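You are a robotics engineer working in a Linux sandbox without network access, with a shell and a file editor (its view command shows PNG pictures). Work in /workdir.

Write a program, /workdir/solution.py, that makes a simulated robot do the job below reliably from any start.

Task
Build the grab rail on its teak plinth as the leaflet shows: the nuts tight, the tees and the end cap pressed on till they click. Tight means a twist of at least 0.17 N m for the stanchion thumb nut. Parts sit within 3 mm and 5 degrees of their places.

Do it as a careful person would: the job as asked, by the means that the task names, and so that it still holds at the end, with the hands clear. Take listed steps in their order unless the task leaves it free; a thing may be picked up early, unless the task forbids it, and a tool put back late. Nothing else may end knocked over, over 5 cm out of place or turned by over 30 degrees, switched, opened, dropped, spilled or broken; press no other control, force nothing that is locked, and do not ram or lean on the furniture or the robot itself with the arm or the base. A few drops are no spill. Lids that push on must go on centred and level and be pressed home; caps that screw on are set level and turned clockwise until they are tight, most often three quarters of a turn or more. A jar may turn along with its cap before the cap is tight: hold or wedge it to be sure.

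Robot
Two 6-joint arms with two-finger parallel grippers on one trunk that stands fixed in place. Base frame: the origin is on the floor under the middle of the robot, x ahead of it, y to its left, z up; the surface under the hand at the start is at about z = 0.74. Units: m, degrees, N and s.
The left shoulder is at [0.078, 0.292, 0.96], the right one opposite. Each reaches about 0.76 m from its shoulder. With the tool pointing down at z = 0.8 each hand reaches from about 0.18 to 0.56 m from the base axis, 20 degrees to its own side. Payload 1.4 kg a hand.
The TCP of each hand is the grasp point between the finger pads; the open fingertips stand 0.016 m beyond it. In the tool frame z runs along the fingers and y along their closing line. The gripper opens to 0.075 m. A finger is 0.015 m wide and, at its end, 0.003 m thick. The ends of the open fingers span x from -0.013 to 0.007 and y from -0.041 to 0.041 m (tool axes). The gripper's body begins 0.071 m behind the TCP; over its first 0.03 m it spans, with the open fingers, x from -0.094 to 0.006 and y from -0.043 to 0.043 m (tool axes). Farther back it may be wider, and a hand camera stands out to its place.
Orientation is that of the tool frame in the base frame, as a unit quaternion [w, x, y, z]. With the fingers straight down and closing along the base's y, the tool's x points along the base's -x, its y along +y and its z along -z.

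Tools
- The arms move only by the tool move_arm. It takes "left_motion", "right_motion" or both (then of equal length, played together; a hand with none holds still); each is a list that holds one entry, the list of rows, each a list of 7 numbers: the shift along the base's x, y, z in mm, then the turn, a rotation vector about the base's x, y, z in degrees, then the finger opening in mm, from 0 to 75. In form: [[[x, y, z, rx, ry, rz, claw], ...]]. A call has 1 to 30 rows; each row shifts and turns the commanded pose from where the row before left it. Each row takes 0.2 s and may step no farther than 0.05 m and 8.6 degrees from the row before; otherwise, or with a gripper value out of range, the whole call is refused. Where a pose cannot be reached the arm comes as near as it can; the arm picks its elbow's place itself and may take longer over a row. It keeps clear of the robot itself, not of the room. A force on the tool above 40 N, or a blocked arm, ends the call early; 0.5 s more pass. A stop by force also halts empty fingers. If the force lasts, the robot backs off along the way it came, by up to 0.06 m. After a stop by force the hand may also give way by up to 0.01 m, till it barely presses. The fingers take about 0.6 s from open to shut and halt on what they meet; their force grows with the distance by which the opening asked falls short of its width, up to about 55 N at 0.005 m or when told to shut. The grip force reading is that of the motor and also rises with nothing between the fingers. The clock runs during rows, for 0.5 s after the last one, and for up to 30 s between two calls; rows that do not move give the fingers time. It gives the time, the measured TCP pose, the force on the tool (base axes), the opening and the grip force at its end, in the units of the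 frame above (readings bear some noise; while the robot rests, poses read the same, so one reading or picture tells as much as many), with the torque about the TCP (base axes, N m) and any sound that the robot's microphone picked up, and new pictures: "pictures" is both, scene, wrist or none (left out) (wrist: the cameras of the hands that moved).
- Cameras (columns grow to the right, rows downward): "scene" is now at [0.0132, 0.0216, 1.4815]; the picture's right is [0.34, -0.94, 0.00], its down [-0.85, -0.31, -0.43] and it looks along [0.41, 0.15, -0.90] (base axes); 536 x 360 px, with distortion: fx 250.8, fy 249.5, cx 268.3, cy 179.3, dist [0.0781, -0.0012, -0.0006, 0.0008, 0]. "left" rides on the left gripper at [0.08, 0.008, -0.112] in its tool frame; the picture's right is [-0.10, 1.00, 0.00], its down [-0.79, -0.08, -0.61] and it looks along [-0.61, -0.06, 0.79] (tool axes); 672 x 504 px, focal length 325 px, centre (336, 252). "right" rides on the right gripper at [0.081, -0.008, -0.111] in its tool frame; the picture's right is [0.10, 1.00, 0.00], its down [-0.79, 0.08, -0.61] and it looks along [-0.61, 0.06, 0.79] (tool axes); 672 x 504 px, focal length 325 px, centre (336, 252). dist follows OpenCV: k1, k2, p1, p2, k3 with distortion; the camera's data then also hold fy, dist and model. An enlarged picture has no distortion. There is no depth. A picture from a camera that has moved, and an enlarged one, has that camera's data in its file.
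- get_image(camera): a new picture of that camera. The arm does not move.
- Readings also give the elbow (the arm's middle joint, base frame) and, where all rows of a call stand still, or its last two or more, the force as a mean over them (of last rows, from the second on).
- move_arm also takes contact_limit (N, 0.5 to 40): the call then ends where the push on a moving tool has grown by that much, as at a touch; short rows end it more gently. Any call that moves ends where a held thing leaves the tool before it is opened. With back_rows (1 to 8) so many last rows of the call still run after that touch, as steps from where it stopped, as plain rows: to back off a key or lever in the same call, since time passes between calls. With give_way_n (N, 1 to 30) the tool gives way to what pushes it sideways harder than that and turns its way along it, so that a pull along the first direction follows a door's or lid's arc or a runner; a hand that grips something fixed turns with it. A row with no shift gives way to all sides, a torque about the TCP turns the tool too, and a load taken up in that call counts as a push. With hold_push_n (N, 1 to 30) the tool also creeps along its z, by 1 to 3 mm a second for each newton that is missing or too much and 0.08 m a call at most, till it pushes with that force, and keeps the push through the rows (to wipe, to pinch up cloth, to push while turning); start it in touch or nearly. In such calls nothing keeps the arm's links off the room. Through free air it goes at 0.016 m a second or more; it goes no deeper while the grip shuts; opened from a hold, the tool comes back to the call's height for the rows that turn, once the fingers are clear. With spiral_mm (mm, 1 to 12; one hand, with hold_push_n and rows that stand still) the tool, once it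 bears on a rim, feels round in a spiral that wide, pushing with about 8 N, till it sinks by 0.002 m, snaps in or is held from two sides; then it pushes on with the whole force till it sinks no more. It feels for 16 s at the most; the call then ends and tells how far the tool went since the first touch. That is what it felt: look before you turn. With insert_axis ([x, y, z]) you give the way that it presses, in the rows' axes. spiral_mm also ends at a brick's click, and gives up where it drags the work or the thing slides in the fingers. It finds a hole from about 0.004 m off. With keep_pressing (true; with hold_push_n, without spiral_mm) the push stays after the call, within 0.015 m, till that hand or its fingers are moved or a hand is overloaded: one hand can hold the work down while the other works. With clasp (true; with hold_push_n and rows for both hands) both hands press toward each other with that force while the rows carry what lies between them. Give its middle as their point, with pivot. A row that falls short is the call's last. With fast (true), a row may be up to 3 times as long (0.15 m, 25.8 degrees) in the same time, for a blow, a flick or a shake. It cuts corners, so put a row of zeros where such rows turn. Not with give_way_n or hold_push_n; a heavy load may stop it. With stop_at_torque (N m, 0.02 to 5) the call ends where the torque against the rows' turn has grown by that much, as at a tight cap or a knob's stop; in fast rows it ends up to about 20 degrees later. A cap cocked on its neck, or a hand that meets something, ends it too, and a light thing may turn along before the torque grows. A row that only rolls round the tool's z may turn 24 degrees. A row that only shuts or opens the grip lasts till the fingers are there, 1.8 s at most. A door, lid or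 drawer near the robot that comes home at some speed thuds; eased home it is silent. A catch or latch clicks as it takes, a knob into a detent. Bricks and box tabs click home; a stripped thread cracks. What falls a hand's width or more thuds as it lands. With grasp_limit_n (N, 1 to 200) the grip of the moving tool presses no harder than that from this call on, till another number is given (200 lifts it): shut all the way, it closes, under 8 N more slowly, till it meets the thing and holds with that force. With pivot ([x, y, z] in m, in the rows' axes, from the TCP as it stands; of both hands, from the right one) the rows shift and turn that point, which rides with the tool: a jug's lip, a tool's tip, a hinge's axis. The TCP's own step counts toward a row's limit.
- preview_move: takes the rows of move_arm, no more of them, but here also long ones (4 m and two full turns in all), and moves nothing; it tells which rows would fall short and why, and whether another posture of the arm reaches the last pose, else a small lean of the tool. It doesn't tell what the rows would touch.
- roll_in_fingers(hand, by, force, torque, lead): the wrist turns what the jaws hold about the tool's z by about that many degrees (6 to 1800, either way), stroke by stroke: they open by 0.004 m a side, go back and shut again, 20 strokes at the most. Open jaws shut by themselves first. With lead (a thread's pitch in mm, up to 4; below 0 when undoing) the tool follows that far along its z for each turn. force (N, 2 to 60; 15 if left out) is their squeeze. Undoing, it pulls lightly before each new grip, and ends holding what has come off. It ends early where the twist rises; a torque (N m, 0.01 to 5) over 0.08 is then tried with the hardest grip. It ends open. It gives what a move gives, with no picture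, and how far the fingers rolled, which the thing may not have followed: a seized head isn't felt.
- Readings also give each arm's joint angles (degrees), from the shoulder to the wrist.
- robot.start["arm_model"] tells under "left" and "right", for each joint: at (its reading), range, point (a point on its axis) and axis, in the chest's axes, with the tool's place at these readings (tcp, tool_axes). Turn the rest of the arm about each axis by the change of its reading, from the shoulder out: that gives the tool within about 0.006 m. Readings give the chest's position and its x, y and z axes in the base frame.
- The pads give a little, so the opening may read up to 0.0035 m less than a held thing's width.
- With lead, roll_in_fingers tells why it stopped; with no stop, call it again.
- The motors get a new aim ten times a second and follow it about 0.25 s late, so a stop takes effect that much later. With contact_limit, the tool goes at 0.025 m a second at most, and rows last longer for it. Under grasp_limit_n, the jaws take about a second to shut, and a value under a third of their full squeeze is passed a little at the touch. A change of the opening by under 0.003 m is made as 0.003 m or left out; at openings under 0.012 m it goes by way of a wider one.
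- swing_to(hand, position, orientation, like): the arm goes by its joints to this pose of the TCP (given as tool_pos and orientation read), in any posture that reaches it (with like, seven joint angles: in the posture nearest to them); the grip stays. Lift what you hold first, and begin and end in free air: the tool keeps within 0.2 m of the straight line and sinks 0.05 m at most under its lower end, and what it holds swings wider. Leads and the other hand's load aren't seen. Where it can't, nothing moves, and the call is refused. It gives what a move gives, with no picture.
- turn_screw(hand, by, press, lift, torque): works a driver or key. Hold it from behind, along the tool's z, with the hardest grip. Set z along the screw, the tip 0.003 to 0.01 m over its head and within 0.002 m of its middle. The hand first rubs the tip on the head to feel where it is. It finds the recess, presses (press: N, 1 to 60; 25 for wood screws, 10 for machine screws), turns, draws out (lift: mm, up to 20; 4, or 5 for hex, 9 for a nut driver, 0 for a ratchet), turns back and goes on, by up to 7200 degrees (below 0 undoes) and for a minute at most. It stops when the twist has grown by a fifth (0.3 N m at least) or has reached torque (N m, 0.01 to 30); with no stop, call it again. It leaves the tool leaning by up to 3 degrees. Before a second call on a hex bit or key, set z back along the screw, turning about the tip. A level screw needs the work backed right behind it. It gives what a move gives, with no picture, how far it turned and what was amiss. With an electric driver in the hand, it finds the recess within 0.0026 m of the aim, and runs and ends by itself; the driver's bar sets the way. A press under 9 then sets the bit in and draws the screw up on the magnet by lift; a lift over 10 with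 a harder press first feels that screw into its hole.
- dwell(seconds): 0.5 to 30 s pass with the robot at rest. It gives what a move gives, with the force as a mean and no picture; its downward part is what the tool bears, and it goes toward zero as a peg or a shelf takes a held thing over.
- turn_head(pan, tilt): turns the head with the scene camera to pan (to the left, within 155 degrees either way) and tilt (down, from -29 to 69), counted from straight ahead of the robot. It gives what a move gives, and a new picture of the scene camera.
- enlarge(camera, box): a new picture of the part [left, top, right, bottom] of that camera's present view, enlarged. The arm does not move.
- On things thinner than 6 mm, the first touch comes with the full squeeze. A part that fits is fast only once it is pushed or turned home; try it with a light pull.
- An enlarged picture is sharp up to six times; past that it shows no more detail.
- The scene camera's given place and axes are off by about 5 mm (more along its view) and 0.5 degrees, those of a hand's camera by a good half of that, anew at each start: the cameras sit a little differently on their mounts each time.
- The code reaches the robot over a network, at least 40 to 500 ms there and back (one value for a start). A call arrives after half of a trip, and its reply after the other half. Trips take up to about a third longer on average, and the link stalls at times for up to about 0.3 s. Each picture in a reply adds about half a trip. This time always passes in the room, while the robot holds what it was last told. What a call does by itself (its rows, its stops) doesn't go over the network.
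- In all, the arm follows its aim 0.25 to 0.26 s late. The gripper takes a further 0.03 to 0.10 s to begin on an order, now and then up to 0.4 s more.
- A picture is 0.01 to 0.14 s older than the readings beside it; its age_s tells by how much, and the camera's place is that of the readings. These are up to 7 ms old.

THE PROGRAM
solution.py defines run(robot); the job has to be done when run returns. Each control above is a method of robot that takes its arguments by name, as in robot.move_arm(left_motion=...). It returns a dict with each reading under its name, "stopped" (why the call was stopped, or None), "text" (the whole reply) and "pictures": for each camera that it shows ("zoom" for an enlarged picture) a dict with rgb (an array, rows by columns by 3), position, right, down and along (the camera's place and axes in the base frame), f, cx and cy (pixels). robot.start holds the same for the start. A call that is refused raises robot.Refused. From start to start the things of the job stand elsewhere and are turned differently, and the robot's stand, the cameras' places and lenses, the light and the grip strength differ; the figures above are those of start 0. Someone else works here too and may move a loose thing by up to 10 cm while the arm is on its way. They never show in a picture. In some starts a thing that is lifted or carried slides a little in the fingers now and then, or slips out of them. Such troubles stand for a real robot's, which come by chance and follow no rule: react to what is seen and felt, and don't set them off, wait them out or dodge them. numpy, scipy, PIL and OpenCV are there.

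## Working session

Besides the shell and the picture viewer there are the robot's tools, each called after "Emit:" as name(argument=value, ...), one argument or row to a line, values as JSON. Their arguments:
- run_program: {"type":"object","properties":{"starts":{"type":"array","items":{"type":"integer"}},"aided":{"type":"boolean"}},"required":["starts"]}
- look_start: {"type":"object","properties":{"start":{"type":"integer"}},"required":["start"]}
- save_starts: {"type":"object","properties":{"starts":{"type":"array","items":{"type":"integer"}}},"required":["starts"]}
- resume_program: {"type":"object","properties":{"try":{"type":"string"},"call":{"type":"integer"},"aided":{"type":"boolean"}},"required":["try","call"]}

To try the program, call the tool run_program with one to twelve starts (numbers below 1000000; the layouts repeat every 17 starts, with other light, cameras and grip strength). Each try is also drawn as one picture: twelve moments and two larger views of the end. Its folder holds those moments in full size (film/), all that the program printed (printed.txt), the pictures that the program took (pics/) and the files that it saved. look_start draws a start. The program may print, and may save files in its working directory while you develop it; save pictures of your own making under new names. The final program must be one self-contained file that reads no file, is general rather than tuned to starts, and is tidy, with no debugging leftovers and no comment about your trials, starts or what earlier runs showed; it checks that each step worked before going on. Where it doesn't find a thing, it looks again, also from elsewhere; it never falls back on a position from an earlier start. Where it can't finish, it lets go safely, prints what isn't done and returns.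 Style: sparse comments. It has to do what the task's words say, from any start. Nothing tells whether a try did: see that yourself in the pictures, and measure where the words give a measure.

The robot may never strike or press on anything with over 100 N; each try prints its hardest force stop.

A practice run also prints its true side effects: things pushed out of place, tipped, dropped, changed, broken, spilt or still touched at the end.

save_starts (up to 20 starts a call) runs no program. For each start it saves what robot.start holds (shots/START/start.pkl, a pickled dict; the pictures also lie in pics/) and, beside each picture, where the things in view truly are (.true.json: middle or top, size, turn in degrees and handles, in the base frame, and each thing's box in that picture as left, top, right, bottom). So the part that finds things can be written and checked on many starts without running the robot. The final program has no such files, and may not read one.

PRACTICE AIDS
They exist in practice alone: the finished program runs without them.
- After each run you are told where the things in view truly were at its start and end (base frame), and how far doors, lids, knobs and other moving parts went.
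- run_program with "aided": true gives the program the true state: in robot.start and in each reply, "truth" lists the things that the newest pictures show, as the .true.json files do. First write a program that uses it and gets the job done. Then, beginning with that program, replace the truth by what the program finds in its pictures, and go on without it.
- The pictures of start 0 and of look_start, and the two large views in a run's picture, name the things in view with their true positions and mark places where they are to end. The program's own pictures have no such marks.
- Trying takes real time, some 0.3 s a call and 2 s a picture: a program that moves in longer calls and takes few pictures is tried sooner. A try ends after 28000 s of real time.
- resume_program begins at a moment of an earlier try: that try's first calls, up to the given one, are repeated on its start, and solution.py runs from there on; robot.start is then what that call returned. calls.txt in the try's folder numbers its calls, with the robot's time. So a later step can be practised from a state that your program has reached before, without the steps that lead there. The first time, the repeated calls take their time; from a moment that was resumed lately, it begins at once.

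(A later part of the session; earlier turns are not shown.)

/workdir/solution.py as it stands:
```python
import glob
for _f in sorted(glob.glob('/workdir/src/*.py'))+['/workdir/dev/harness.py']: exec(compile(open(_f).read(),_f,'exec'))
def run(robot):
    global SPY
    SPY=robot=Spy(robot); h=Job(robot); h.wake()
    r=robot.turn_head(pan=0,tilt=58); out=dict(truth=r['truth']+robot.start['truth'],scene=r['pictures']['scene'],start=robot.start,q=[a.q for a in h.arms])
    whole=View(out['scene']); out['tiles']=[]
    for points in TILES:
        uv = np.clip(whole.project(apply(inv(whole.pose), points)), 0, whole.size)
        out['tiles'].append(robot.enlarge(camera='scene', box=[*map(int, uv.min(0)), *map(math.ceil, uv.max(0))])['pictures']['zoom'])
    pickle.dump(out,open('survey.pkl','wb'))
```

```bash
cd /workdir && cat src/h_work.py src/j_job.py
```

```text
# ---------------------------------------------------------------- fetching and placing

class Work(Hands):
    def survey(self):
        """Looks over the table with both arms folded away; if things are missing, again with the hands held otherwise."""
        world = self.world
        for fold, pan in ((0, 0), (-45, 8)):
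            for arm in self.arms:
                self.park(arm, fold)
            found = Survey(*scene_views(self.robot, pan, TILES), world)
            note('survey', [(thing.name, *(thing.middle / MM).round().astype(int).tolist()) for thing in found.things if thing.seat is None], found.corner / MM)
            plinth, mounted = found.things[0], world.mounted()
            if not world.things or norm((plinth.middle - world.plinth.middle)[:2]) > 14 * MM:
                self.sight.calibrator.forget_place(plinth.pose, 6 if world.things else 3, 1)
            else:
                plinth = world.plinth
            world.things = ([plinth] + mounted + [arm.load for arm in self.arms if arm.load]
                            + [thing for thing in found.things[1:] if thing.seat is None])
            world.corner, world.clutter = found.corner, found.clutter
            if all(len(world.all(name)) == looks[0] for name, looks in LOOKS.items()):
                break

    def attempt(self, step, *what, tries=6):
        """Does a step; after trouble, frees the hands, looks round and does it anew."""
        for done in range(tries):
            try:
                if done:
                    self.recover()
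                return step(*what)
            except Exception as trouble:
                note_trouble(self, step, trouble)
                if done == tries - 1:
                    raise

    def recover(self):
        free = [arm for arm in self.arms if not arm.busy]
        for arm in free:
            if not arm.in_step:
                self.regain_step(arm)
            if not self.holds(arm):
                arm.load = None
                self.set_claw(arm, min(75, max(arm.claw, arm.width + 10)))
            if arm.tool()[2, 3] < TABLE + 0.17:
                self.rise(arm, 42 * MM, arm.way_out if arm.load else -arm.tool()[:3, 2])
                arm.way_out = EZ
        if not self.right.busy:
            self.survey()
        for arm in free:
            if arm.load:
                self.put_away(arm)

    def spots(self, thing, toward):
        """Free places, on the table or the plinth, at which a thing may be put down: (pose, cost)."""
        world, reach = self.world, thing.shape.radius
        grid = [(x, y, TABLE) for x in np.arange(0.27, 0.6, 0.025) for y in world.corner[1] - np.arange(0.04, 0.8, 0.025)
                if min(x - world.corner[0], world.corner[1] - y) > reach + 15 * MM]
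        points = np.vstack([grid, apply(world.plinth.pose, box((-20, 0, 20), (-20, 0, 20), (PLINTH_TOP,)))])
        free = np.full(len(points), np.inf)
        for shape, T, _ in world.obstacles(self.left, [thing], alone=True):
            for height in (4 * MM, 20 * MM):
                distance = np.min([solid.distance(apply(inv(T), points + height * EZ)) for solid in shape.solids[:1 if shape is PLINTH else None]], 0)
                free = np.minimum(free, np.where((points[:, 2] > TABLE) & (shape is PLINTH), np.inf, distance))
        cost = (np.linalg.norm(points - thing.middle, axis=1) + np.linalg.norm(points - toward, axis=1)) / 0.2 + 0.04 / np.maximum(free - reach, MM)
        chosen = []
        for k in np.argsort(cost):
            if free[k] > reach + 12 * MM and all(norm(points[k] - points[i]) > 45 * MM for i in chosen):
                chosen.append(k)
        return [(points[k], cost[k]) for k in chosen[:16]]

    def put_down_places(self, thing, spots, rests):
        places = []
        for (point, cost), (rest, _) in itertools.product(spots, rests):
            middle = apply(rest, thing.shape.middle) * (1, 1, 0)
            places += [(shift(*point) @ turn(EZ, a) @ shift(*-middle) @ rest, cost) for a in range(0, 360, 60 if thing.kind.round else 20)]
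        return places

    def plan(self, thing, final, toward):
        """The next move toward the one that final(pose) gives, and whether it is that one itself."""
        move = final(thing.pose)
        if move:
            return move, True
        spots = self.spots(thing, toward)

        def relay(start, accept, rests):
            for first in range(0, len(spots), 4):
                move = self.moves(thing, start, self.put_down_places(thing, spots[first:first + 4], rests), self.arms, accept=accept)
                if move:
                    return move

        ready = thing.kind.rests[-1:]
        move = relay(thing.pose, final, ready) or relay(thing.pose, lambda T: relay(T, final, ready), [resting(thing.kind, thing.pose)])
        if not move:
            raise Failed(f'no way to take the {thing.name} to its place')
        return move, False

    def fetch(self, thing, final, toward, take=True):
        """Takes a thing into the hand as final(pose) asks, or only readies it: it is put elsewhere where one grasp will not do."""
        for _ in range(4):
            for _ in range(3):
                move, direct = self.plan(thing, final, toward)
                if direct and not take:
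                    return move
                if self.approach(move.arm, thing, move.grasp):
                    break
            self.pick(move.arm, thing, move.grasp)
            if direct:
                return move
            self.put_down(move.arm, move.place)
        raise Failed(f'the {thing.name} could not be taken up as it has to be')

    def put_down(self, arm, place):
        thing = arm.load
        self.travel(arm, arm.solve(shift(z=22 * MM) @ place @ inv(thing.grip)))
        if not (self.holds(arm) and self.sight.held(arm, self.look(arm))):
            raise Missing(f'the {thing.name} is not in the fingers as it should be')
        T = place @ inv(thing.grip)
        self.run_up(arm, shift(z=6 * MM) @ T, -EZ)
        self.advance(arm, shift(z=-2 * MM) @ T, 2)
        self.release(arm)
        thing.pose = pose((*thing.pose[:2, 3], place[2, 3]), place[:3, :3])
        self.withdraw(arm)

    def put_away(self, arm):
        """Lays down what a hand holds, in whatever way it may sit in the fingers."""
        thing = arm.load
        self.sight.held(arm, self.look(arm))
        obstacles = self.world.obstacles(arm)
        places = self.put_down_places(thing, self.spots(thing, thing.middle), thing.kind.rests)
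        tools = np.array([T @ inv(thing.grip) for T, _ in places])
        q = arm.solve(np.stack([shift(z=4 * MM) @ tools, shift(z=25 * MM) @ tools], 1))
        for k in np.argsort([cost for _, cost in places] + 6 * tools[:, 2, 2] + 20 / np.maximum(arm.room(q).min(-1), 1)):
            if arm.room(q[k]).min() > 3 and self.world.clearance(arm, q[k], arm.width + 10, obstacles).min() > 2 * MM:
                self.travel(arm, q[k, 1])
                try:
                    self.play({arm: arm.lead(self.lines({arm: shift(z=-6 * MM) @ tools[k]}, 3)[arm])}, contact_limit=6)
                except Stopped:
                    pass
                self.release(arm)
                self.regain_step(arm)
                self.withdraw(arm)
                return self.survey()
        raise Failed(f'no place to lay the {thing.name} down')

    def withdraw(self, arm, distance=40 * MM):
        self.rise(arm, distance, -arm.tool()[:3, 2])

    def bring(self, name, seats, way, distance, lean, arms=None, take=True):
        """Fetches the handiest loose thing of a sort and holds it some way (mm) off one of the seats; gives the arm and that seat."""
        world = self.world
        loose = [thing for thing in world.all(name) if thing.seat is None]
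        if not loose:
            raise Missing(f'no {name} is to be seen')
        side = np.sign(seats[0][1, 3])
        thing = max(loose, key=lambda thing: side * thing.middle[1])

        def final(start):
            places = [(world.plinth.pose @ seat, 0) for seat in seats]
            return self.moves(thing, start, places, arms or self.arms, world.plinth.pose[:3, :3] @ way * distance * MM, lean)

        move = self.fetch(thing, final, (world.plinth.pose @ seats[0])[:3, 3], take)
        seat = min(seats, key=lambda T: norm(gap(world.plinth.pose @ T, move.place)))
        if take:
            self.travel(move.arm, move.arm.solve(self.tool_for(move.arm, seat, way * distance)))
            move.arm.way_out = world.plinth.pose[:3, :3] @ way
        return move.arm, seat

    def enter(self, arm, seat, way, drop, depth, points):
        """Brings the held thing onto what it meets that far (mm) from its seat, and makes sure that it has gone on by depth."""
        self.measure(arm)
        for _ in range(5):
            self.line_up(arm, seat, way, drop + 4, points)
            self.advance(arm, self.tool_for(arm, seat, way * (drop - depth - 2)), 2.5)
            self.measure(arm, load=False)
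            note('ENTRY', arm.load.name, drop, '%.1f' % self.height_over(arm, seat, way), arm.force)
            if self.height_over(arm, seat, way) < drop - 0.7 * depth:
                return
            self.wiggle(arm, self.tool_for(arm, seat, way * (drop - depth)), way, 4.5 * MM)
            self.sight.calibrator.loosen(2, 1)
            self.measure(arm, load=False)
            note('WIGGLE', '%.1f' % self.height_over(arm, seat, way), arm.force)
            if self.height_over(arm, seat, way) < drop - 0.5 * depth:
                return
            self.rise(arm, 14 * MM, way)
            self.measure(arm)
        raise Failed(f'the {arm.load.name} does not go on')

    def press(self, poses, forces):
        """Pushes each hand, where it stands at its pose, with a growing share of its force (N) till something clicks."""
        self.heard, last = '', {arm: arm.aim for arm in poses}
        try:
            for share in np.linspace(0.25, 1, 7):
                self.play({arm: np.linspace(arm.aim, self.strain(arm, T, share * forces[arm]), 5)[[1, 2, 3, 4, 4]] for arm, T in poses.items()})
                note('press', '%.2f' % share, [(arm.force, gap(T, arm.tool()) / UNITS) for arm, T in poses.items()], self.heard)
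                if 'snap' in self.heard or 'click' in self.heard:
                    return True
            return False
        finally:
            self.play({arm: np.linspace(arm.aim, last[arm], 8)[1:] for arm in poses})

    def let_go(self, arm, seat):
        thing = arm.load
        self.release(arm)
        thing.seat = seat
        self.sight.calibrator.loosen(2, 1)
        self.withdraw(arm)

    def leave(self, arm, seat, heights=(0,)):
        """Lets go of a thing at its seat, draws back and measures how it sits."""
        thing = arm.load
        self.let_go(arm, seat)
        T = self.sight.seated(self.measure(arm), thing, [(0, 0, z) for z in heights])
        note('LEFT', thing.name, T is not None and gap(seat, T) / UNITS)
        if T is None:
            thing.seat = None
            raise Missing(f'the {thing.name} is not at its place')
        return gap(seat, T) / UNITS


# ---------------------------------------------------------------- the steps of the leaflet

STUDS = box((50, -50), (0,), (0,))
NUT_START = 41.0


def turns(seat, axis, angles):
    return [seat @ turn(axis, angle) for angle in angles]


class Stanchions(Work):
    def at_seat(self, name, seat):
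        for thing in self.world.all(name):
            if thing.seat is not None and norm((thing.seat - seat)[:2, 3]) < 10 * MM:
                return thing

    def make_room(self):
        """Slides the plinth away from the robot if the hands could not turn the near nuts."""
        world = self.world
        T = world.plinth.pose
        if apply(T, box((-50,), (-100, 100), (0,)))[:, 0].min() > 0.238:
            return
        rest = world.one('rest')
        farthest = apply(rest.pose, REST.points)[:, 0].min() - PLINTH.high[0] + 40 * MM
        goal = pose((min(0.308, farthest), T[1, 3], TABLE))
        self.drag([goal, shift(-10 * MM) @ goal])
        self.survey()

    def drag(self, goals):
        """Takes the plinth by its far studs and slides it through these poses."""
        world, grips = self.world, {}
        for arm, side in zip(self.arms, SIDES):
            obstacles = world.obstacles(arm, [world.plinth])
            options = []
            for yaw, pitch in itertools.product(range(-30, 46, 15), (-10, 0, 10)):
                grip = shift(50 * MM, side * 100 * MM, 36 * MM) @ turn(EZ, -side * yaw) @ pointing(EY, pitch) @ shift(0, 0, -8 * MM)
                q = arm.solve(np.array([shift(z=z) @ T @ grip for T in (world.plinth.pose, *goals) for z in (0, 40 * MM)]))
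                if arm.room(q).min() > 3:
                    room = world.clearance(arm, q[:2], 30, obstacles, most=15 * MM).min() / MM
                    options.append((room + min(arm.room(q).min(), 12) - abs(pitch) / 4 - abs(yaw) / 10, grip))
            if not options:
                raise Failed('the plinth is out of reach')
            grips[arm] = max(options, key=lambda option: option[0])[1]
            arm.claw = 30
            self.travel(arm, arm.solve(shift(z=40 * MM) @ world.plinth.pose @ grips[arm]))
            self.measure(arm)
            self.run_up(arm, shift(z=22 * MM) @ world.plinth.pose @ grips[arm], -EZ)
            self.advance(arm, world.plinth.pose @ grips[arm])
        for arm in self.arms:
            self.set_claw(arm, 0)
        note('studs', [arm.width for arm in self.arms])
        if min(arm.width for arm in self.arms) < 2:
            raise Missing('the fingers missed a stud')
        for goal in goals:
            lag = np.zeros((2, 3))
            for _ in range(3):
                paths = self.lines({arm: shift(*more) @ goal @ grips[arm] for arm, more in zip(self.arms, lag)}, 4)
                self.play({arm: arm.lead(path) for arm, path in paths.items()})
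                studs = np.array([arm.tool()[:3, 3] - (goal @ grips[arm])[:3, 3] for arm in self.arms]) * (1, 1, 0)
                note('drag', studs.ravel() / MM, [arm.force for arm in self.arms])
                if np.abs(studs[:, 0]).max() < 2.5 * MM:
                    break
                lag = np.clip(lag - studs * (1, 0, 0), -20 * MM, 20 * MM)
        self.play({arm: arm.q[None] for arm in self.arms})
        world.plinth.pose = goals[-1]
        self.sight.calibrator.forget_place(goals[-1], 8, 3)
        for arm in self.arms:
            self.set_claw(arm, 30)
            self.rise(arm, 45 * MM)
            self.measure(arm)

    def lay(self, name, side):
        """Puts a pad or a stanchion over a pair of studs."""
        height = PLINTH_TOP if name == 'pad' else PAD_TOP
        drop = STUD_TOP - height
        arm, seat = self.bring(name, turns(shift(0, side * 100 * MM, height * MM), EZ, (0, 180)), EZ, drop + 20, 21)
        self.enter(arm, seat, EZ, drop, 6, STUDS)
        self.advance(arm, self.tool_for(arm, seat, (0, 0, -2)), 3)
        self.leave(arm, seat)

    def set_nut(self, stud):
        drop = STUD_TOP - NUT_START
        arm, seat = self.bring('nut', turns(shift(*stud[:2], NUT_START * MM), EZ, range(0, 360, 20)), EZ, drop + 20, 26)
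        self.enter(arm, seat, EZ, drop, 5, np.zeros((1, 3)))
        self.leave(arm, seat, (0, 3))

    def fasten(self, stud):
        if not self.at_seat('nut', shift(*stud)):
            self.set_nut(stud)
        self.screw(stud)

    def set_tee(self, side):
        drop = POST_TOP + 35 - RAIL_HEIGHT
        arm, seat = self.bring('tee', turns(shift(0, side * 100 * MM, RAIL_HEIGHT * MM), EZ, (0, 180)), EZ, drop + 20, 12)
        self.enter(arm, seat, EZ, drop, 6, box((0,), (-20, 20), (-35,)))
        self.advance(arm, self.tool_for(arm, seat, (0, 0, 4)), 2.5)
        if not self.press({arm: self.tool_for(arm, seat, (0, 0, 2))}, {arm: -38 * EZ}):
            raise Failed('a tee does not click')
        self.leave(arm, seat, (0, 6))

    def nut_tool(self, nut, yaw, pitch):
        """The tool pose that pinches a nut on its stud, with the fingertips clear of the plate."""
        T = shift(*nut.seat[:3, 3]) @ shift(z=9 * MM) @ turn(EZ, yaw) @ pointing(EY, pitch) @ shift(MM, 0, -10 * MM)
        T[2, 3] += nut.seat[2, 3] + (6 - pitch / 10) * MM - apply(T, FINGERTIPS)[:, 2].min()
        return self.world.plinth.pose @ T

    def stroke_window(self, nut):
        """The arm, its pitch and the first and last heading of the longest handy stroke."""
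        yaws, options = np.arange(-180, 181, 3), []
        seat, nut.seat = nut.seat, shift(*nut.seat[:2, 3], PLATE_TOP * MM)
        for arm, pitch in itertools.product(self.arms, (-10, 0, 10, 20, 30)):
            q = arm.solve(np.array([self.nut_tool(nut, yaw, pitch) for yaw in yaws]))
            good = arm.room(q) > 3.5
            if good.any():
                obstacles = self.world.obstacles(arm, [nut], alone=True)
                good[good] = self.world.clearance(arm, q[good], 31, obstacles, most=8 * MM) > 2 * MM
            for first, last in np.flatnonzero(np.diff(np.r_[0, good, 0])).reshape(-1, 2) - (0, 1):
                while last - first > 46:
                    first, last = (first + 1, last) if abs(q[first, 5]) > abs(q[last, 5]) else (first, last - 1)
                span = yaws[last] - yaws[first]
                stretch = max(0, 30 - arm.room(q[first:last + 1] * (1, 1, 1, 1, 1, 0)).min()) / 100
                options.append((span * (1 - abs(pitch) / 80 - stretch), span, arm, pitch, yaws[last], yaws[first]))
        nut.seat = seat
        options = [option for option in options if option[1] > 24]
        if not options:
            raise Failed('no room to turn a nut')
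        return max(options, key=lambda option: option[0])[2:]

    def screw(self, stud):
        """Runs a nut down its stud, stroke by stroke, till its twist rises."""
        nut = self.at_seat('nut', shift(*stud))
        arm, pitch, first, last = self.stroke_window(nut)
        note('window', arm.name, pitch, first, last)
        self.park(self.other(arm))
        arm.claw = 36
        self.travel(arm, arm.solve(shift(z=25 * MM) @ self.nut_tool(nut, first, pitch)))
        self.measure(arm)
        self.run_up(arm, shift(z=14 * MM) @ self.nut_tool(nut, first, pitch), -EZ)
        self.advance(arm, self.nut_tool(nut, first, pitch))
        trim, stops, turned_by = np.zeros(3), 0, (NUT_START - nut.seat[2, 3] / MM) * 360
        for stroke in itertools.count():
            yaws = np.linspace(first, last, math.ceil((first - last) / (13 if turned_by < 1900 else 7)) + 1)
            path = arm.solve(np.array([shift(*trim) @ self.nut_tool(nut, yaw, pitch) for yaw in yaws]))
            try:
                self.play({arm: np.c_[np.vstack([arm.aim, arm.lead(path[1:])]), [0] * len(yaws)]}, fast=True,
                          grasp_limit_n=40 if turned_by < 2700 else 200, stop_at_torque=0.3)
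                stops = 0
            except Stopped as stop:
                if 'torque' not in str(stop):
                    raise
                stops += 1
            if abs(arm.width - 24) > 4:
                raise Missing('the fingers did not close on the nut')
            yaw = heading((inv(self.world.plinth.pose) @ arm.tool())[:3, 1]) - 90
            turned_by += wrap(first - yaw - 90) + 90
            nut.seat = shift(*stud[:2], max(PLATE_TOP, NUT_START - turned_by / 360) * MM)
            note('stroke', stroke, '%.0f' % turned_by, 'tq %.2f' % arm.torque[2], 'w %.1f' % arm.width, stops, nut_truth(nut))
            if stops:
                self.set_claw(arm, 32)
                self.regain_step(arm)
                path = np.vstack([path[yaws > first - wrap(first - yaw - 90) - 91], arm.middle()])
            if stops >= (1 if turned_by > 1700 else 3) or turned_by > 3600:
                break
            self.play({arm: np.c_[np.vstack([arm.aim, arm.lead(path[-2::-1])]), [32] * len(path)]}, fast=True)
            trim += 0.4 * gap(arm.tool(), self.nut_tool(nut, first, pitch))[:3]
            if stroke % 6 == 5:
                self.sight.plinth(arm, self.look(arm))
        self.set_claw(arm, 36)
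        self.withdraw(arm)
        T = self.sight.seated(self.measure(arm), nut, [(0, 0, z) for z in (0, 3, 6)])
        note('nut seat', T is not None and T[:3, 3] / MM)
        if not stops or T is None or T[2, 3] > (PLATE_TOP + 3.5) * MM:
            nut.seat = shift(*stud[:2], NUT_START * MM)
            raise Failed('a nut is not tight')
```

```bash
cd /workdir && cat src/k_rail.py src/m_run.py dev/mock.py dev/full.py
```

```text
# The tube's place is given by the y (mm) of its head's shoulder on the plinth.
TUBE_LENGTH, TUBE_HOME, CAP_HOME, CAP_DEPTH = 260, 120, -123, 17
TUBE_AT_TEE, TUBE_IN_GRIP, TUBE_THROUGH = 120 + TUBE_LENGTH, 60 + TUBE_LENGTH, -100 + TUBE_LENGTH


def on_rail(y):
    return shift(0, y * MM, RAIL_HEIGHT * MM)


class Rail(Stanchions):
    def tube_place(self):
        self.world.settle()
        return (inv(self.world.plinth.pose) @ self.world.one('tube').pose)[1, 3] / MM

    def tube_tool(self, y):
        """The pose of the left tool that holds the tube in line with the tees, at that place."""
        roll = (inv(self.world.plinth.pose) @ self.left.tool() @ self.left.load.grip)[:3, 0]
        return self.tool_for(self.left, on_rail(y) @ turn(EY, math.degrees(math.atan2(-roll[2], roll[0]))))

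    def watch_tube(self, slant):
        """Measures the tube's tip and the left tee with the right hand, looking about so many degrees from above."""
        world, eye, views = self.world, self.right, []
        for swing, pitch, y, distance in itertools.product(range(0, 81, 20), range(-30, 41, 10), (130, 90), (0.19, 0.23, 0.27)):
            R = turn(EZ, swing) @ pointing(EY, pitch)
            sight = R[:3, :3] @ eye.mount[:3, :3] @ (0, -0.35, 0.94)
            cost = abs(math.degrees(math.atan2(sight[0], -sight[2])) - slant) / 10 + 3 * abs(sight[1]) + 15 * distance + (130 - y) / 50
            views.append((cost, (world.plinth.pose @ on_rail(y))[:3, 3], pose(R=world.plinth.pose[:3, :3]) @ R, 0.37, distance))
        eye.claw = 75
        if not self.take_view(eye, views, world.obstacles(eye)):
            raise Failed('no place from which to watch the tube')
        self.measure(self.left, eye=eye)

    def start_tube(self):
        """Puts the tube's tip into the left tee, while the right hand watches."""
        arm, seat = self.bring('tube', turns(on_rail(TUBE_AT_TEE), EY, range(-40, 41, 10)), EY, 25, 35, [self.left])
        self.watch_tube(55)
        for _ in range(4):
            self.run_up(arm, self.tool_for(arm, seat, (0, 10, 0)), -self.world.plinth.pose[:3, 1])
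            self.watch_tube(55)
            self.watch_tube(-5)
            self.line_up(arm, seat, EY, 6, box((0,), (-TUBE_LENGTH, 40 - TUBE_LENGTH), (0,)), self.right)
            if not self.shove(TUBE_AT_TEE - 8):
                self.wiggle(arm, self.tube_tool(TUBE_AT_TEE - 5), EY, 4.5 * MM)
            if self.shove(TUBE_AT_TEE - 12) and self.shove(TUBE_AT_TEE - 20) and self.shove(TUBE_AT_TEE - 28):
                return
            self.glide(arm, self.tube_tool(TUBE_AT_TEE + 20), 5)
        raise Failed('the tube does not go into the left tee')

    def shove(self, y):
        """Pushes the tube on to that place; tells whether it followed."""
        self.advance(self.left, self.tube_tool(y))
        note('shove', '%.0f %.1f' % (y, self.tube_place()), gap(self.tube_tool(y), self.left.tool()) / UNITS, self.left.force, self.right.force)
        return self.tube_place() < y + 4.5

    def bring_grip(self, take=True):
        seats = [seat for end in turns(on_rail(0), EZ, (0, 180)) for seat in turns(end, EY, range(-40, 41, 10))]
        return self.bring('grip', seats, EZ, 55, 50, [self.right], take)

    def hold_grip(self):
        """Holds the leather grip between the tees."""
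        arm, seat = self.bring_grip()
        ends = box((0,), (-76, 76), (0,))
        self.measure(arm)
        self.line_up(arm, seat, EZ, 37, ends, within=1.5 * MM)
        self.advance(arm, self.tool_for(arm, seat, (0, 0, 6)))
        self.measure(arm)
        for attempt in range(4):
            self.run_up(arm, self.tool_for(arm, seat), -EZ, True)
            self.measure(arm)
            error = apply(inv(self.world.plinth.pose) @ arm.load.pose, ends) - apply(seat, ends)
            note('grip', error.ravel() / MM, arm.force)
            if np.abs(error).max() < (1 + attempt / 3) * MM:
                return
        if np.abs(error).max() > 3 * MM:
            raise Failed('the grip does not go between the tees')

    def stroke_end(self, tool, width, start):
        """How far the tube can be pushed from a place by a tool that has that pose in the tube's frame."""
        arm, world, tube = self.left, self.world, self.world.all('tube')
        places = np.r_[np.arange(start, TUBE_HOME, -8), TUBE_HOME]
        q = arm.solve(np.array([world.plinth.pose @ on_rail(y) @ tool for y in places]))
        good = arm.room(q) > 3
        for rows, alone in ((places > TUBE_THROUGH - 10, False), (places <= TUBE_THROUGH - 10, True)):
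            if (rows & good).any():
                good[rows & good] = world.clearance(arm, q[rows & good], width, world.obstacles(arm, tube, alone), most=8 * MM) > 2.5 * MM
        end = places[max(0, np.argmin(np.r_[good, False]) - 1)]
        return TUBE_IN_GRIP if 240 < end < TUBE_IN_GRIP < start - 15 else end

    def retake_tube(self):
        """Pinches the tube, which lies in the tees, where it can be pushed farthest; by its head if that gets it home."""
        arm, world, tube = self.left, self.world, self.world.one('tube')
        place, obstacles, options = self.tube_place(), world.obstacles(arm, [tube]), []
        for (y, width), side, pitch, roll in itertools.product(((9, 29), (12, 29), (-22, 22), (-45, 22), (-70, 22)), SIDES,
                                                               range(-45, 46, 15), range(-30, 31, 15)):
            tool = shift(y=y * MM) @ turn(EY, roll) @ turn(EZ, side * 90) @ pointing(EY, pitch) @ shift(MM, 0, (-3 if y < 10 else -8) * MM)
            options.append(Grasp(tool, width, abs(pitch) / 30 + abs(roll) / 20 + (9 - y) / 5 * (y < 9) + (y > 9)))
        best, farthest = None, place - 15 if place > TUBE_HOME + 15 else math.inf
        for grasp in sorted(options, key=lambda grasp: grasp.cost):
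            T = world.plinth.pose @ on_rail(place) @ grasp.tool
            q = arm.solve(np.array([T, drawn_back(T, 45 * MM)]))
            if arm.room(q).min() > 4 and world.clearance(arm, q, grasp.opening, obstacles, most=8 * MM).min() > 3 * MM:
                end = self.stroke_end(grasp.tool, grasp.width, place)
                if end < farthest - 10 or end == TUBE_HOME:
                    best, farthest = grasp, end
                if end == TUBE_HOME:
                    break
        if not best:
            raise Failed('no way to push the tube on')
        note('retake', best.tool[:3, 3] / MM, best.tool[:3, 2], best.tool[:3, 0], farthest)
        arm.claw = best.opening
        self.travel(arm, arm.solve(drawn_back(world.plinth.pose @ on_rail(place) @ best.tool, 45 * MM)))
        view = self.look(arm)
        self.sight.plinth(arm, view)
        if not self.sight.in_tees(view, tube):
            raise Missing('the tube is not where it was')
        T = tube.pose @ best.tool
        self.run_up(arm, drawn_back(T, 25 * MM), T[:3, 2])
        self.run_up(arm, drawn_back(T, 25 * MM), T[:3, 2], again=True)
        self.advance(arm, T)
        self.set_claw(arm, 0)
        if abs(arm.width + 1 - best.width) > 4:
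            raise Missing('the fingers did not close on the tube')
        arm.load, tube.grip, tube.seat = tube, inv(arm.tool()) @ tube.pose, None
        tube.grip[1, 3] = inv(best.tool)[1, 3]
        arm.lag, arm.weight, arm.busy = np.zeros(6), 0.0, True
        return farthest

    def leave_tube(self):
        """Lets go of the tube; while most of it is outside, it tips in the left tee."""
        tube, place = self.left.load, self.tube_place()
        self.advance(self.left, self.tube_tool(place))
        self.release(self.left)
        self.left.busy = False
        tube.seat = on_rail(100) @ turn(EX, -np.interp(place, (235, 275, 320), (0, 1.5, 4.5))) @ shift(y=(place - 100) * MM)
        self.withdraw(self.left)

    def feed(self, goal):
        """Pushes the tube on in short steps; where it meets a rim, the grip is waggled to lead its tip in."""
        snags, aim = 0, self.tube_place()
        while (place := self.tube_place()) > goal + 3:
            hard = aim < place - 12
            aim = max(aim - 11, place - 20, goal - max(0, place - aim))
            self.shove(aim)
            if hard and self.tube_place() > place - 2:
                snags, aim = snags + 1, place - 4
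                if snags > 4:
                    raise Failed('the tube does not go through')
                self.shove(aim)
                arm = self.right if self.right.load else self.left
                self.wiggle(arm, arm.tool() if self.right.load else self.tube_tool(aim), EY, 5 * MM)

    def thread_tube(self):
        """Pushes the tube through the left tee, the grip and the right tee, till its head is home."""
        left, right = self.arms
        if self.world.one('tube').seat is None:
            self.bring_grip(take=False)
            self.start_tube()
            left.busy = True
            try:
                self.attempt(self.hold_grip, tries=3)
                self.feed(TUBE_IN_GRIP)
            except Exception:
                left.busy = False
                raise
            right.busy = True
        while True:
            if left.load:
                tool = inv(self.world.plinth.pose @ on_rail(self.tube_place())) @ self.tube_tool(self.tube_place())
                end = self.stroke_end(tool, left.width, self.tube_place())
            else:
                end = self.retake_tube()
            self.feed(max(end, TUBE_THROUGH))
            if right.load and end <= TUBE_THROUGH:
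                right.busy = False
                self.let_go(right, on_rail(0))
                self.park(right)
            self.feed(max(end, TUBE_HOME + 8))
            if end == TUBE_HOME:
                return self.seat_tube()
            self.leave_tube()

    def seat_tube(self):
        """Pushes on till the head stops at the left tee, and takes that for its place."""
        for y in (TUBE_HOME - 4, TUBE_HOME - 14):
            self.shove(y)
        error = self.tube_place() - TUBE_HOME
        if abs(error) > 8:
            raise Failed('the tube does not go home')
        self.left.load.grip = self.left.load.grip @ shift(y=-error * MM)
        self.shove(TUBE_HOME - 4)

    def back_tube(self):
        """Has the left hand hold the tube's head against the left tee."""
        if not self.left.load:
            self.park(self.right)
            self.retake_tube()
            self.seat_tube()

    def set_cap(self):
        """Presses the cap on while the left hand backs the tube's head."""
        seats = turns(on_rail(CAP_HOME) @ turn(EX, 90), EZ, range(0, 360, 10))
        if not self.left.load:
            self.bring('cap', seats, -EY, CAP_DEPTH + 20, 62, [self.right], False)
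        self.back_tube()
        arm, seat = self.bring('cap', seats, -EY, CAP_DEPTH + 20, 62, [self.right])
        self.enter(arm, seat, -EY, CAP_DEPTH, 6, np.zeros((1, 3)))
        self.advance(arm, self.tool_for(arm, seat, (0, -4, 0)), 2.5)
        way = self.world.plinth.pose[:3, 1]
        if not self.press({arm: self.tool_for(arm, seat, (0, -2, 0)), self.left: self.tube_tool(TUBE_HOME)}, {arm: 42 * way, self.left: -44 * way}):
            raise Failed('the cap does not click')
        self.let_go(arm, seat)

    def inspect(self):
        """A close view of the rail from the head, placed by the plinth."""
        self.park(self.right)
        region = apply(self.world.plinth.pose, box((-80, 80), (-160, 160), (0, 130)))
        view = scene_views(self.robot, 5, [region])[1][0]
        if not self.sight.plinth(None, view, learn=False):
            raise Missing('the plinth is not where it was')
        return view

    def centre_grip(self):
        """Slides the grip along the tube to the middle between the tees."""
        world, arm, grip = self.world, self.right, self.world.one('grip')
        for tries in range(6):
            offset = self.sight.grip_offset(self.inspect())
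            if offset is None:
                raise Missing('the grip is not to be seen between the tees')
            if abs(offset) < 0.7 + 0.15 * tries:
                return
            self.back_tube()
            move = self.moves(grip, grip.pose, [(grip.pose, 0)], [arm], lift=10 * MM * EZ)
            if not move:
                raise Failed('the grip is out of reach')
            arm.claw = move.grasp.opening
            self.travel(arm, arm.solve(drawn_back(grip.pose @ move.grasp.tool, 45 * MM)))
            self.measure(arm)
            T, way = grip.pose @ move.grasp.tool, -np.sign(offset) * world.plinth.pose[:3, 1]
            self.glide(arm, T, 8)
            for again in (False, True):
                self.run_up(arm, T, way, again)
            self.set_claw(arm, 0, grip.kind.squeeze)
            goal = shift(*(abs(offset) * MM * way)) @ arm.tool()
            for _ in range(4):
                self.advance(arm, goal, 1)
                note('nudge', gap(arm.tool(), goal)[:3] / MM, arm.force)
                if gap(arm.tool(), goal)[:3] @ way < 0.4 * MM:
                    break
            self.set_claw(arm, move.grasp.opening)
            self.withdraw(arm)
        raise Failed('the grip does not stay in the middle')

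    def finish(self):
        """Centres the grip, takes both hands away and looks at the result."""
        self.centre_grip()
        if self.left.load:
            self.leave_tube()
        self.park(self.left)
        view, tube = self.inspect(), self.world.one('tube')
        tube.seat = on_rail(TUBE_HOME)
        offset, cap = self.sight.grip_offset(view), self.sight.seated(view, self.world.one('cap'), box((0,), (0, 3, -3), (0,)) / MM)
        note('RESULT', offset, cap is not None and cap[:3, 3] / MM)
        if offset is None or abs(offset) > 1.6:
            raise Failed('the grip has slid off the middle')
        if cap is None or abs(cap[1, 3] / MM - CAP_HOME) > 2:
            self.back_tube()
            raise Failed('the tube and its cap are not home')

    def recover(self):
        left = self.left
        if left.busy and not self.holds(left):
            self.world.one('tube').seat = on_rail(self.tube_place()) if self.tube_place() < TUBE_IN_GRIP + 8 else None
            left.busy = False
        if left.busy and self.tube_place() < TUBE_IN_GRIP + 8:
            if not left.in_step:
                self.regain_step(left)
            self.leave_tube()
        super().recover()


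# ---------------------------------------------------------------- the whole job

class Job(Rail):
    def steps(self):
        sides = {1: 'left', -1: 'right'}
        return ([('finding the parts', self.begin), ('making room', self.make_room)]
                + [(f'the {sides[side]} {name}', self.lay, name, side) for name in ('pad', 'stanchion') for side in SIDES]
                + [(f'nut {k + 1}', self.fasten, stud) for k, stud in enumerate(box((50, -50), (100, -100), (0,))[[0, 2, 1, 3]])]
                + [(f'the {sides[side]} tee', self.set_tee, side) for side in SIDES]
                + [('the grip and the tube', self.thread_tube), ('the end cap', self.set_cap), ('centring the grip', self.finish)])

    def begin(self):
        if not self.world.things:
            self.survey()
        for arm in self.arms:
            self.calibrate(arm)

    def give_up(self):
        """Lays down what the hands hold and takes them away."""
        for _ in range(3):
            try:
                if self.right.busy:
                    self.right.busy = False
                    self.let_go(self.right, on_rail(0))
                self.recover()
                for arm in self.arms:
                    self.park(arm)
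                return
            except Exception as trouble:
                print('While letting go:', trouble)

    def build(self, first=0):
        steps = self.steps()
        for k, (name, *step) in enumerate(steps[first:], first):
            try:
                self.attempt(*step)
            except Exception as trouble:
                print(f'Stopped at {name}: {trouble}. Not done:', ', '.join(step[0] for step in steps[k:]))
                return self.give_up()
            checkpoint(self, k + 1)
        print('The grab rail is built.')


def run(robot):
    job = Job(robot)
    job.wake()
    job.build()
# offline planning test of the whole job: python3 dev/mock.py [-v] [-r seed] layouts...
exec(open('/workdir/dev/off.py').read())
import traceback
VERB='-v' in sys.argv
DEAD_BAND=DEAD_BAND*0; KINDS['tube'].weight=0
LOG=[]
def note(*a):
    if a[0] in('retake','window'): LOG.append(a[0]+' '+' '.join(str(np.round(x,1)) if isinstance(x,np.ndarray) else str(x) for x in a[1:]))
def note_trouble(h,step,e):
    tb=traceback.extract_tb(e.__traceback__)
    print('   TROUBLE',step.__name__,type(e).__name__,e,'@','>'.join(f.name for f in tb[1:]),tb[-1].lineno,flush=True)
def checkpoint(h,k): pass
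def nut_truth(n): pass
class Eyes(Sight):
    def plinth(s,arm,view,reach=0,learn=True): s.world.settle(); s.calibrator.views[arm]=s.calibrator.views.get(arm,0)+1; return True
    def loose(s,*a): return True
    def seated(s,view,thing,*a): return thing.seat
    def held(s,*a): s.world.settle(); return True
    def watched(s,*a): s.world.settle(); return True
    def in_tees(s,*a): return True
    def grip_offset(s,v): s.n=getattr(s,'n',0)+1; return -2.5 if s.n==1 else 0
class Mock(Job):
    rows_n=0; low=(99,)
    def play(s,aims,**o):
        for arm,rows in aims.items():
            if arm.room(rows[:,:6]).min()<-1: print('   LIMIT',arm.name,traceback.extract_stack()[-3].name,traceback.extract_stack()[-2].name)
            arm.q=rows[-1,:6].copy(); arm.aim=arm.q.copy(); arm.in_step=True
            if rows.shape[1]>6: arm.claw=rows[-1,6]
            if arm.claw>0: arm.width=arm.claw
        s.rows_n+=max(map(len,aims.values()))+3
    def regain_step(s,arm): arm.in_step=True
    def look(s,arm): return None
    def set_claw(s,arm,opening,squeeze=200):
        arm.claw=opening; f=sys._getframe(1).f_locals
        arm.width=opening or (f['grasp'].width if 'grasp' in f else f['best'].width if 'best' in f else 6)
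    def survey(s):
        for a in s.arms: s.park(a)
    def inspect(s): s.park(s.right)
    def press(s,*a):
        for arm,T in a[0].items(): assert not np.isnan(s.strain(arm,T,a[1][arm])).any()
        return True
    def pick(s,arm,thing,grasp):
        T=thing.pose@grasp.tool
        LOG.append('pick %s %s lean %.0f q %s'%(thing.name,arm.name,math.degrees(math.acos(-T[2,2])),np.round(arm.solve(T)/DEG)))
        super().pick(arm,thing,grasp)
    def put_down(s,arm,place):
        LOG.append('RELAY %s %s'%(arm.load.name,np.round(place[:3,3]/MM))); super().put_down(arm,place)
    def screw(s,stud):
        nut=s.at_seat('nut',shift(*stud)); arm,pitch,first,last=s.stroke_window(nut); note('window',arm.name,pitch,first-last)
        s.park(s.other(arm)); arm.claw=36
        s.travel(arm,arm.solve(shift(z=25*MM)@s.nut_tool(nut,first,pitch))); s.run_up(arm,shift(z=14*MM)@s.nut_tool(nut,first,pitch),-EZ)
        nut.seat=shift(*stud[:2],PLATE_TOP*MM); s.advance(arm,s.nut_tool(nut,last,pitch)); s.withdraw(arm); s.rows_n+=600*90/(first-last)
    def shove(s,y): return super().shove(max(y,TUBE_HOME))
    def drag(s,goals):
        w=s.world; super().drag(goals)
        push=apply(goals[0],PLINTH.points)[:,0].max()-apply(w.one('rest').pose,REST.points)[:,0].min()
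        for n in('rest','tube','grip'): w.one(n).pose[0,3]+=max(0,push)
    def attempt(s,step,*what,tries=6): return super().attempt(step,*what,tries=1)
    def give_up(s): s.failed=True
def mock(k,seed=0):
    h=offline(k); h.__class__=Mock; h.sight.__class__=Eyes; w=h.world; R=np.random.default_rng(seed*100+k)
    things,w.corner,cl=pickle.load(open(f'/workdir/worlds/{k}.pkl','rb')); w.things=[Thing(*t) for t in things]; w.clutter=[Shape([Solid(c)]) for c in cl]
    for a in h.arms:
        a.calibration[:]=0
        if seed: a.calibration[:6]=R.normal(size=6)*1.6*DEG
    return h
if __name__=='__main__':
    args=[a for a in sys.argv[1:] if a!='-v']; seed=first=0
    while args and args[0][0]=='-':
        if args[0]=='-r': seed=int(args[1])
        if args[0]=='-f': first=int(args[1])
        args=args[2:]
    for k in map(int,args or range(17)):
        h=mock(k,seed); LOG.clear(); t=time.process_time(); w=h.world
        print('LAYOUT',k,np.round(w.plinth.pose[:2,3]/MM),'corner',np.round(w.corner/MM),{n:len(w.all(n)) for n,l in LOOKS.items() if len(w.all(n))!=l[0]} or '',flush=True)
        h.build(first)
        print('   cpu %.0f s, %.0f s of rows;'%(time.process_time()-t,h.rows_n*.2),'; '.join(l for l in LOG if VERB or l.startswith('RELAY')).replace('; ','\n      ' if VERB else '; '),flush=True)
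import glob,traceback
for _f in sorted(glob.glob('/workdir/src/*.py'))+['/workdir/dev/harness.py']: exec(compile(open(_f).read(),_f,'exec'))
def run(robot):
    global SPY
    SPY=robot=Spy(robot); h=Job(robot)
    h.wake(); h.build()
    note('END',[(t['name'],t['centre'],t['yaw']) for t in robot.truth if t['name'] in NAMES])
```

```bash
cd /workdir && cat dev/harness.py dev/off.py dev/build.py dev/lay.py; ls runs | tail -30; ls worlds
```

```text
# dev only: loaded after the sources; truth-based survey, notes, fit pictures, checkpoints
import pickle,os,time,json
from PIL import Image
np.set_printoptions(precision=1,suppress=True,linewidth=200)
NAMES={'teak plinth':'plinth','stanchion pad':'pad','rail stanchion':'stanchion','stanchion thumb nut':'nut','tee fitting':'tee','rail end cap':'cap','leather grip':'grip','grab rail tube':'tube','tube rest':'rest','grab rail leaflet':'leaflet'}
def truth_pose(t):
    n=NAMES[t['name']]; c=np.array(t['centre']); sh=KINDS[n].shape
    if n in('tube','grip'): R=turn(EZ,t['yaw']+180)
    elif n=='tee' and t['tilt']>45: R=turn(EZ,t['yaw']-90)@turn(EY,90)
    else: R=turn(EZ,wrap(t['yaw']+90,180))
    return pose(c-R[:3,:3]@sh.middle,R[:3,:3])
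class Spy:
    def __init__(s,r): s.r=r; s.start=r.start; s.Refused=r.Refused; s.n=0; s.t=0; s.truth=[]; s.texts=[]
    def __getattr__(s,k):
        f=getattr(s.r,k)
        def g(**a):
            r=f(**a); s.n+=1; s.t=r.get('time',s.t); s.truth=r.get('truth',s.truth); s.last=r
            extra=[l for l in r['text'].split('\n') if l and not l.startswith(('time','left','right','chest','head','picture'))]
            if extra and k not in('get_image','enlarge'): note('REPLY',k,' | '.join(extra)[:300])
            return r
        return g
SPY=None; LOG=open('notes.txt','w')
ALL=open('all.txt','w')
def note(*a):
    for f in (ALL,) if a[0].startswith('   ') else (ALL,LOG): print(f'[{SPY.n} {SPY.t:.0f}s]',*a,file=f,flush=True)
_Fit=Fit; os.makedirs('fits',exist_ok=True); _last=[None,None,0]
class Fit(_Fit):
    def __init__(s,view,frame,parts,spread,reaches,blockers=()):
        super().__init__(view,frame,parts,spread,reaches,blockers)
        if _last[0] is not view: _last[0]=view; _last[1]=view.rgb.astype(np.uint8).copy(); _last[2]=SPY.n
        uv=view.project(apply(s.seen,s.points)); e=s.errors(s.x)
        for p,ee,ww in zip(uv,e,s.weight):
            cv2.circle(_last[1],tuple((p*16).astype(int)),16,(0,255,0) if ww>.3 and abs(ee)<2*s.scale else (255,0,255),-1,cv2.LINE_AA,4)
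        Image.fromarray(_last[1]).save(f'fits/{_last[2]:04d}.jpg',quality=88)
        name=[k.name for k in KINDS.values() if k.shape is parts[0][0]]
        note('   fit',*name,'share %.2f n %.0f'%(s.share,s.count),s.x[:3]/MM,s.x[3:]/DEG)
def truth_survey(h):
    r=h.robot.turn_head(pan=5,tilt=58); T={}
    for t in h.robot.start.get('truth',[])+r['truth']: T[t['name'],tuple(np.round(t['centre'],2))]=t
    h.world.things=[Thing(NAMES[t['name']],truth_pose(t)) for t in T.values() if t['name'] in NAMES]
    for t in T.values():
        if t['name'].startswith(('teal','blue')):
            c=np.array(t['centre'])[:2]-(.085*t['name'].startswith('blue'),0); h.world.corner=c-(.07,-.813)
            h.world.clutter=[Shape([Solid(box((c[0]/MM-35,c[0]/MM+205),(c[1]/MM-88,c[1]/MM+88),(740,778)))])]
    if not h.world.all('rest'): h.world.things.append(Thing('rest',h.world.all('grip')[0].pose@shift(-.029,0,-.029)))
    if not h.world.all('leaflet'): h.world.things.append(Thing('leaflet',h.world.all('rest')[0].pose@shift(.2,.04,0)))
    note('things',[t.name for t in h.world.things],h.world.corner*1e3)
    h.sight.calibrator.forget_place(h.world.plinth.pose,8,1)
def checkpoint(h,name):
    robot,h.robot=h.robot,None
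    import copyreg
    ids={id(v):k for k,v in globals().items() if isinstance(v,(Shape,type))}; ids.update({id(v):'KINDS:'+k for k,v in KINDS.items()})
    class P(pickle.Pickler):
        def persistent_id(s,o): return ids.get(id(o))
    P(open(f'ck_{name}.pkl','wb')).dump((SPY.n,h)); h.robot=robot; note('CHECKPOINT',name,SPY.n)
def restore(path,robot):
    class U(pickle.Unpickler):
        def persistent_load(s,k): return KINDS[k[6:]] if k.startswith('KINDS:') else globals()[k]
    n,h=U(open(path,'rb')).load(); h.robot=robot; robot.n=n; return h
def nearest_truth(thing):
    c=[t for t in SPY.truth if NAMES.get(t['name'])==thing.name]
    return min(c,key=lambda t:norm(t['centre']-thing.middle)) if c else None
_measure=Hands.measure
def _m(h,arm,*a,**k):
    v=_measure(h,arm,*a,**k); P=nearest_truth(h.world.plinth)
    if P:
        ep=h.world.plinth.middle-P['centre']; t=arm.load and nearest_truth(arm.load)
        if t: e=arm.load.middle-t['centre']; note('   TRUTH',arm.name,arm.load.name,'rel',(e-ep)/MM,'plinth',ep/MM,'yaw %.0f'%heading(-arm.tool()[:3,0]))
    return v
Hands.measure=_m
def nut_truth(n):
    t=nearest_truth(n); return t and ('%.1f'%((t['centre'][2]-TABLE)/MM),t['yaw'])
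def resurvey(h):
    for a in h.arms: h.park(a)
    r=h.robot.turn_head(pan=5,tilt=58); w=h.world; keep=[t for t in w.things if t.seat is not None or t.name=='plinth']
    new=[Thing(NAMES[t['name']],truth_pose(t)) for t in r['truth'] if t['name'] in NAMES]
    new=[t for t in new if not any(k.name==t.name and norm(k.middle-t.middle)<(.2 if t.name=='plinth' else .015) for k in keep)]
    for n in('rest','leaflet'):
        if not any(t.name==n for t in new): new+=w.all(n)
    w.things=keep+new; note('things',[t.name for t in new])
LAG=open('lag.txt','w')
def lag_log(arm,k): print(arm.name[0],arm.load.name if arm.load else '-',arm.run_ups,*np.round(np.r_[arm.q/DEG,arm.sides,(arm.aim-arm.q)/DEG],3),file=LAG,flush=True)
def boot(robot,pattern):
    global SPY
    SPY=robot=Spy(robot); s=os.getcwd().split('start')[-1]
    return restore('/workdir/runs/'+pattern%s,robot)
def rel_truth(h,thing):
    t=nearest_truth(thing); P=nearest_truth(h.world.plinth)
    return t and P and ((np.array(t['centre'])-P['centre'])/MM,t['yaw'],t.get('tilt'))
_restore=restore
def restore(path,robot):
    h=_restore(path,robot)
    for a in h.arms: a.__dict__.setdefault('busy',False)
    for t in h.world.all('tee'):
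        if t.seat is not None: t.seat[2,3]=RAIL_HEIGHT*MM
    return h

_restore2=restore
def restore(path,robot):
    h=_restore2(path,robot); h.sight.__dict__.setdefault('sights',[EX,EZ]); [a.__dict__.setdefault('weight',0.) for a in h.arms]; return h

def staged(h,steps):
    try:
        for name,f in steps: f(); checkpoint(h,name)
    except BaseException:
        checkpoint(h,'fail'); raise

import traceback
def note_trouble(h,step,e):
    tb=traceback.extract_tb(e.__traceback__)
    note('TROUBLE',step.__name__,type(e).__name__,e,'@','>'.join(f.name for f in tb[1:]), tb[-1].lineno if not isinstance(e,Failed) else '')
_restore3=restore
def restore(path,robot):
    h=_restore3(path,robot); [a.__dict__.setdefault('way_out',EZ) for a in h.arms]
    for t in h.world.things: t.kind=KINDS[t.name]; t.shape=t.kind.shape
    return h
# offline world from a saved start
exec(open('/workdir/dev/v.py').read())
sys.path.insert(0,'/workdir/dev'); from lay import things as lay_things
_h=open('/workdir/dev/harness.py').read(); exec(_h[_h.index('NAMES='):_h.index('class Spy')])
def note(*a): pass
def lag_log(*a): pass
class Dummy:
    def __init__(s,st): s.start=st
def offline(s):
    st=pickle.load(open(f'/workdir/shots/{s}/start.pkl','rb')); h=Hands(Dummy(st))
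    T={}
    for k in (s,s+17):
        for t in lay_things(k): T[t['name'],tuple(np.round(t['centre'],2))]=t
    h.world.things=[Thing(NAMES[t['name']],truth_pose(t)) for t in T.values() if t['name'] in NAMES]
    for t in T.values():
        if t['name'].startswith(('teal','blue')):
            c=np.array(t['centre'])[:2]-(.085*t['name'].startswith('blue'),0); h.world.corner=c-(.07,-.813)
            h.world.clutter=[Shape([Solid(box((c[0]/MM-35,c[0]/MM+205),(c[1]/MM-88,c[1]/MM+88),(740,778)))])]
    if not h.world.all('rest'): h.world.things.append(Thing('rest',h.world.all('grip')[0].pose@shift(-.029,0,-.029)))
    if not h.world.all('leaflet'): h.world.things.append(Thing('leaflet',h.world.all('rest')[0].pose@shift(.2,.04,0)))
    for a in h.arms: a.q=PARK.copy(); a.aim=PARK.copy(); a.width=75
    return h
def mount(h,names):
    for name,z in (('pad',23),('stanchion',31),('tee',RAIL_HEIGHT)):
        if name in names:
            h.world.things=[t for t in h.world.things if t.name!=name]
            for side in SIDES:
                t=Thing(name,FLAT); t.seat=shift(0,side*.1,z*MM); h.world.things.append(t)
    h.world.settle()
def load(path):
    class U(pickle.Unpickler):
        def persistent_load(s,k): return KINDS[k[6:]] if k.startswith('KINDS:') else globals()[k]
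    return U(open('/workdir/runs/'+path,'rb')).load()[1]
def built(s,names=('pad','stanchion','tee')):
    h=offline(s); h.__class__=Job; w=h.world
    if w.plinth.pose[0,3]<.29:
        dx=min(.298,w.all('rest')[0].pose[0,3]-.052-.072+.03)-w.plinth.pose[0,3]; w.plinth.pose=pose((w.plinth.pose[0,3]+dx,w.plinth.pose[1,3],TABLE))
        for n in('rest','tube','grip'): w.all(n)[0].pose[0,3]+=.02
    w.all('leaflet')[0].pose=pose((w.corner[0]+.47,w.plinth.pose[1,3]+.0,TABLE))
    w.things=[t for t in w.things if t.name!='nut']
    mount(h,names); return h
# builds the final program: python3 dev/build.py [out]
import glob,re,sys,ast
src=''.join(open(f).read() for f in sorted(glob.glob('/workdir/src/*.py')))
lines=[l for l in src.split('\n') if not re.match(r'\s*(if [^:]+: )?(note|lag_log|checkpoint|note_trouble)\(',l)]
src='\n'.join(lines)
src=re.sub(r'except Exception as trouble:\n(\s+if done ==)',r'except Exception:\n\1',src)
ast.parse(src)
assert not re.search(r'\b(note|nut_truth|truth|checkpoint|SPY)\b',src)
open(sys.argv[1] if sys.argv[1:] else '/workdir/solution.py','w').write(src)
print(len(lines),'lines, longest',max(map(len,lines)))
import json,glob,numpy as np
def things(s):
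    out={}
    for f in glob.glob(f'/workdir/shots/{s}/pics/*.true.json'):
        for t in json.load(open(f))['things']: out[(t['name'],tuple(t['centre']))]=t
    return list(out.values())
if __name__=='__main__':
  for s in range(17):
    T=things(s); o=f'{s:2d} '
    for n,k in (('teak plinth','P'),('stanchion pad','pad'),('rail stanchion','st'),('stanchion thumb nut','n'),('tee fitting','tee'),('rail end cap','cap'),('grab rail tube','tube'),('leather grip','gr')):
        o+=k+':'+' '.join(f"({t['centre'][0]*1000:.0f},{t['centre'][1]*1000:.0f}"+(f",{t['yaw']:.0f})" if k in('P','pad','st','tee','tube') else ')') for t in sorted(T,key=lambda t:-t['centre'][1]) if t['name']==n)+' '
    print(o)
029_start32
029_start33
030_start1
030_start11
031_start1
032_start1
033_start11
034_start11
035_start1
035_start11
036_start1
037_start1
038_start1
039_start1
040_start1
041_start1
042_start1
043_start1
044_start1
045_start1
046_start1
047_start1
048_start17
048_start18
048_start23
048_start25
048_start26
048_start29
048_start30
048_start31
0.pkl
1.pkl
10.pkl
11.pkl
12.pkl
13.pkl
14.pkl
15.pkl
16.pkl
2.pkl
3.pkl
4.pkl
5.pkl
6.pkl
7.pkl
8.pkl
9.pkl
```

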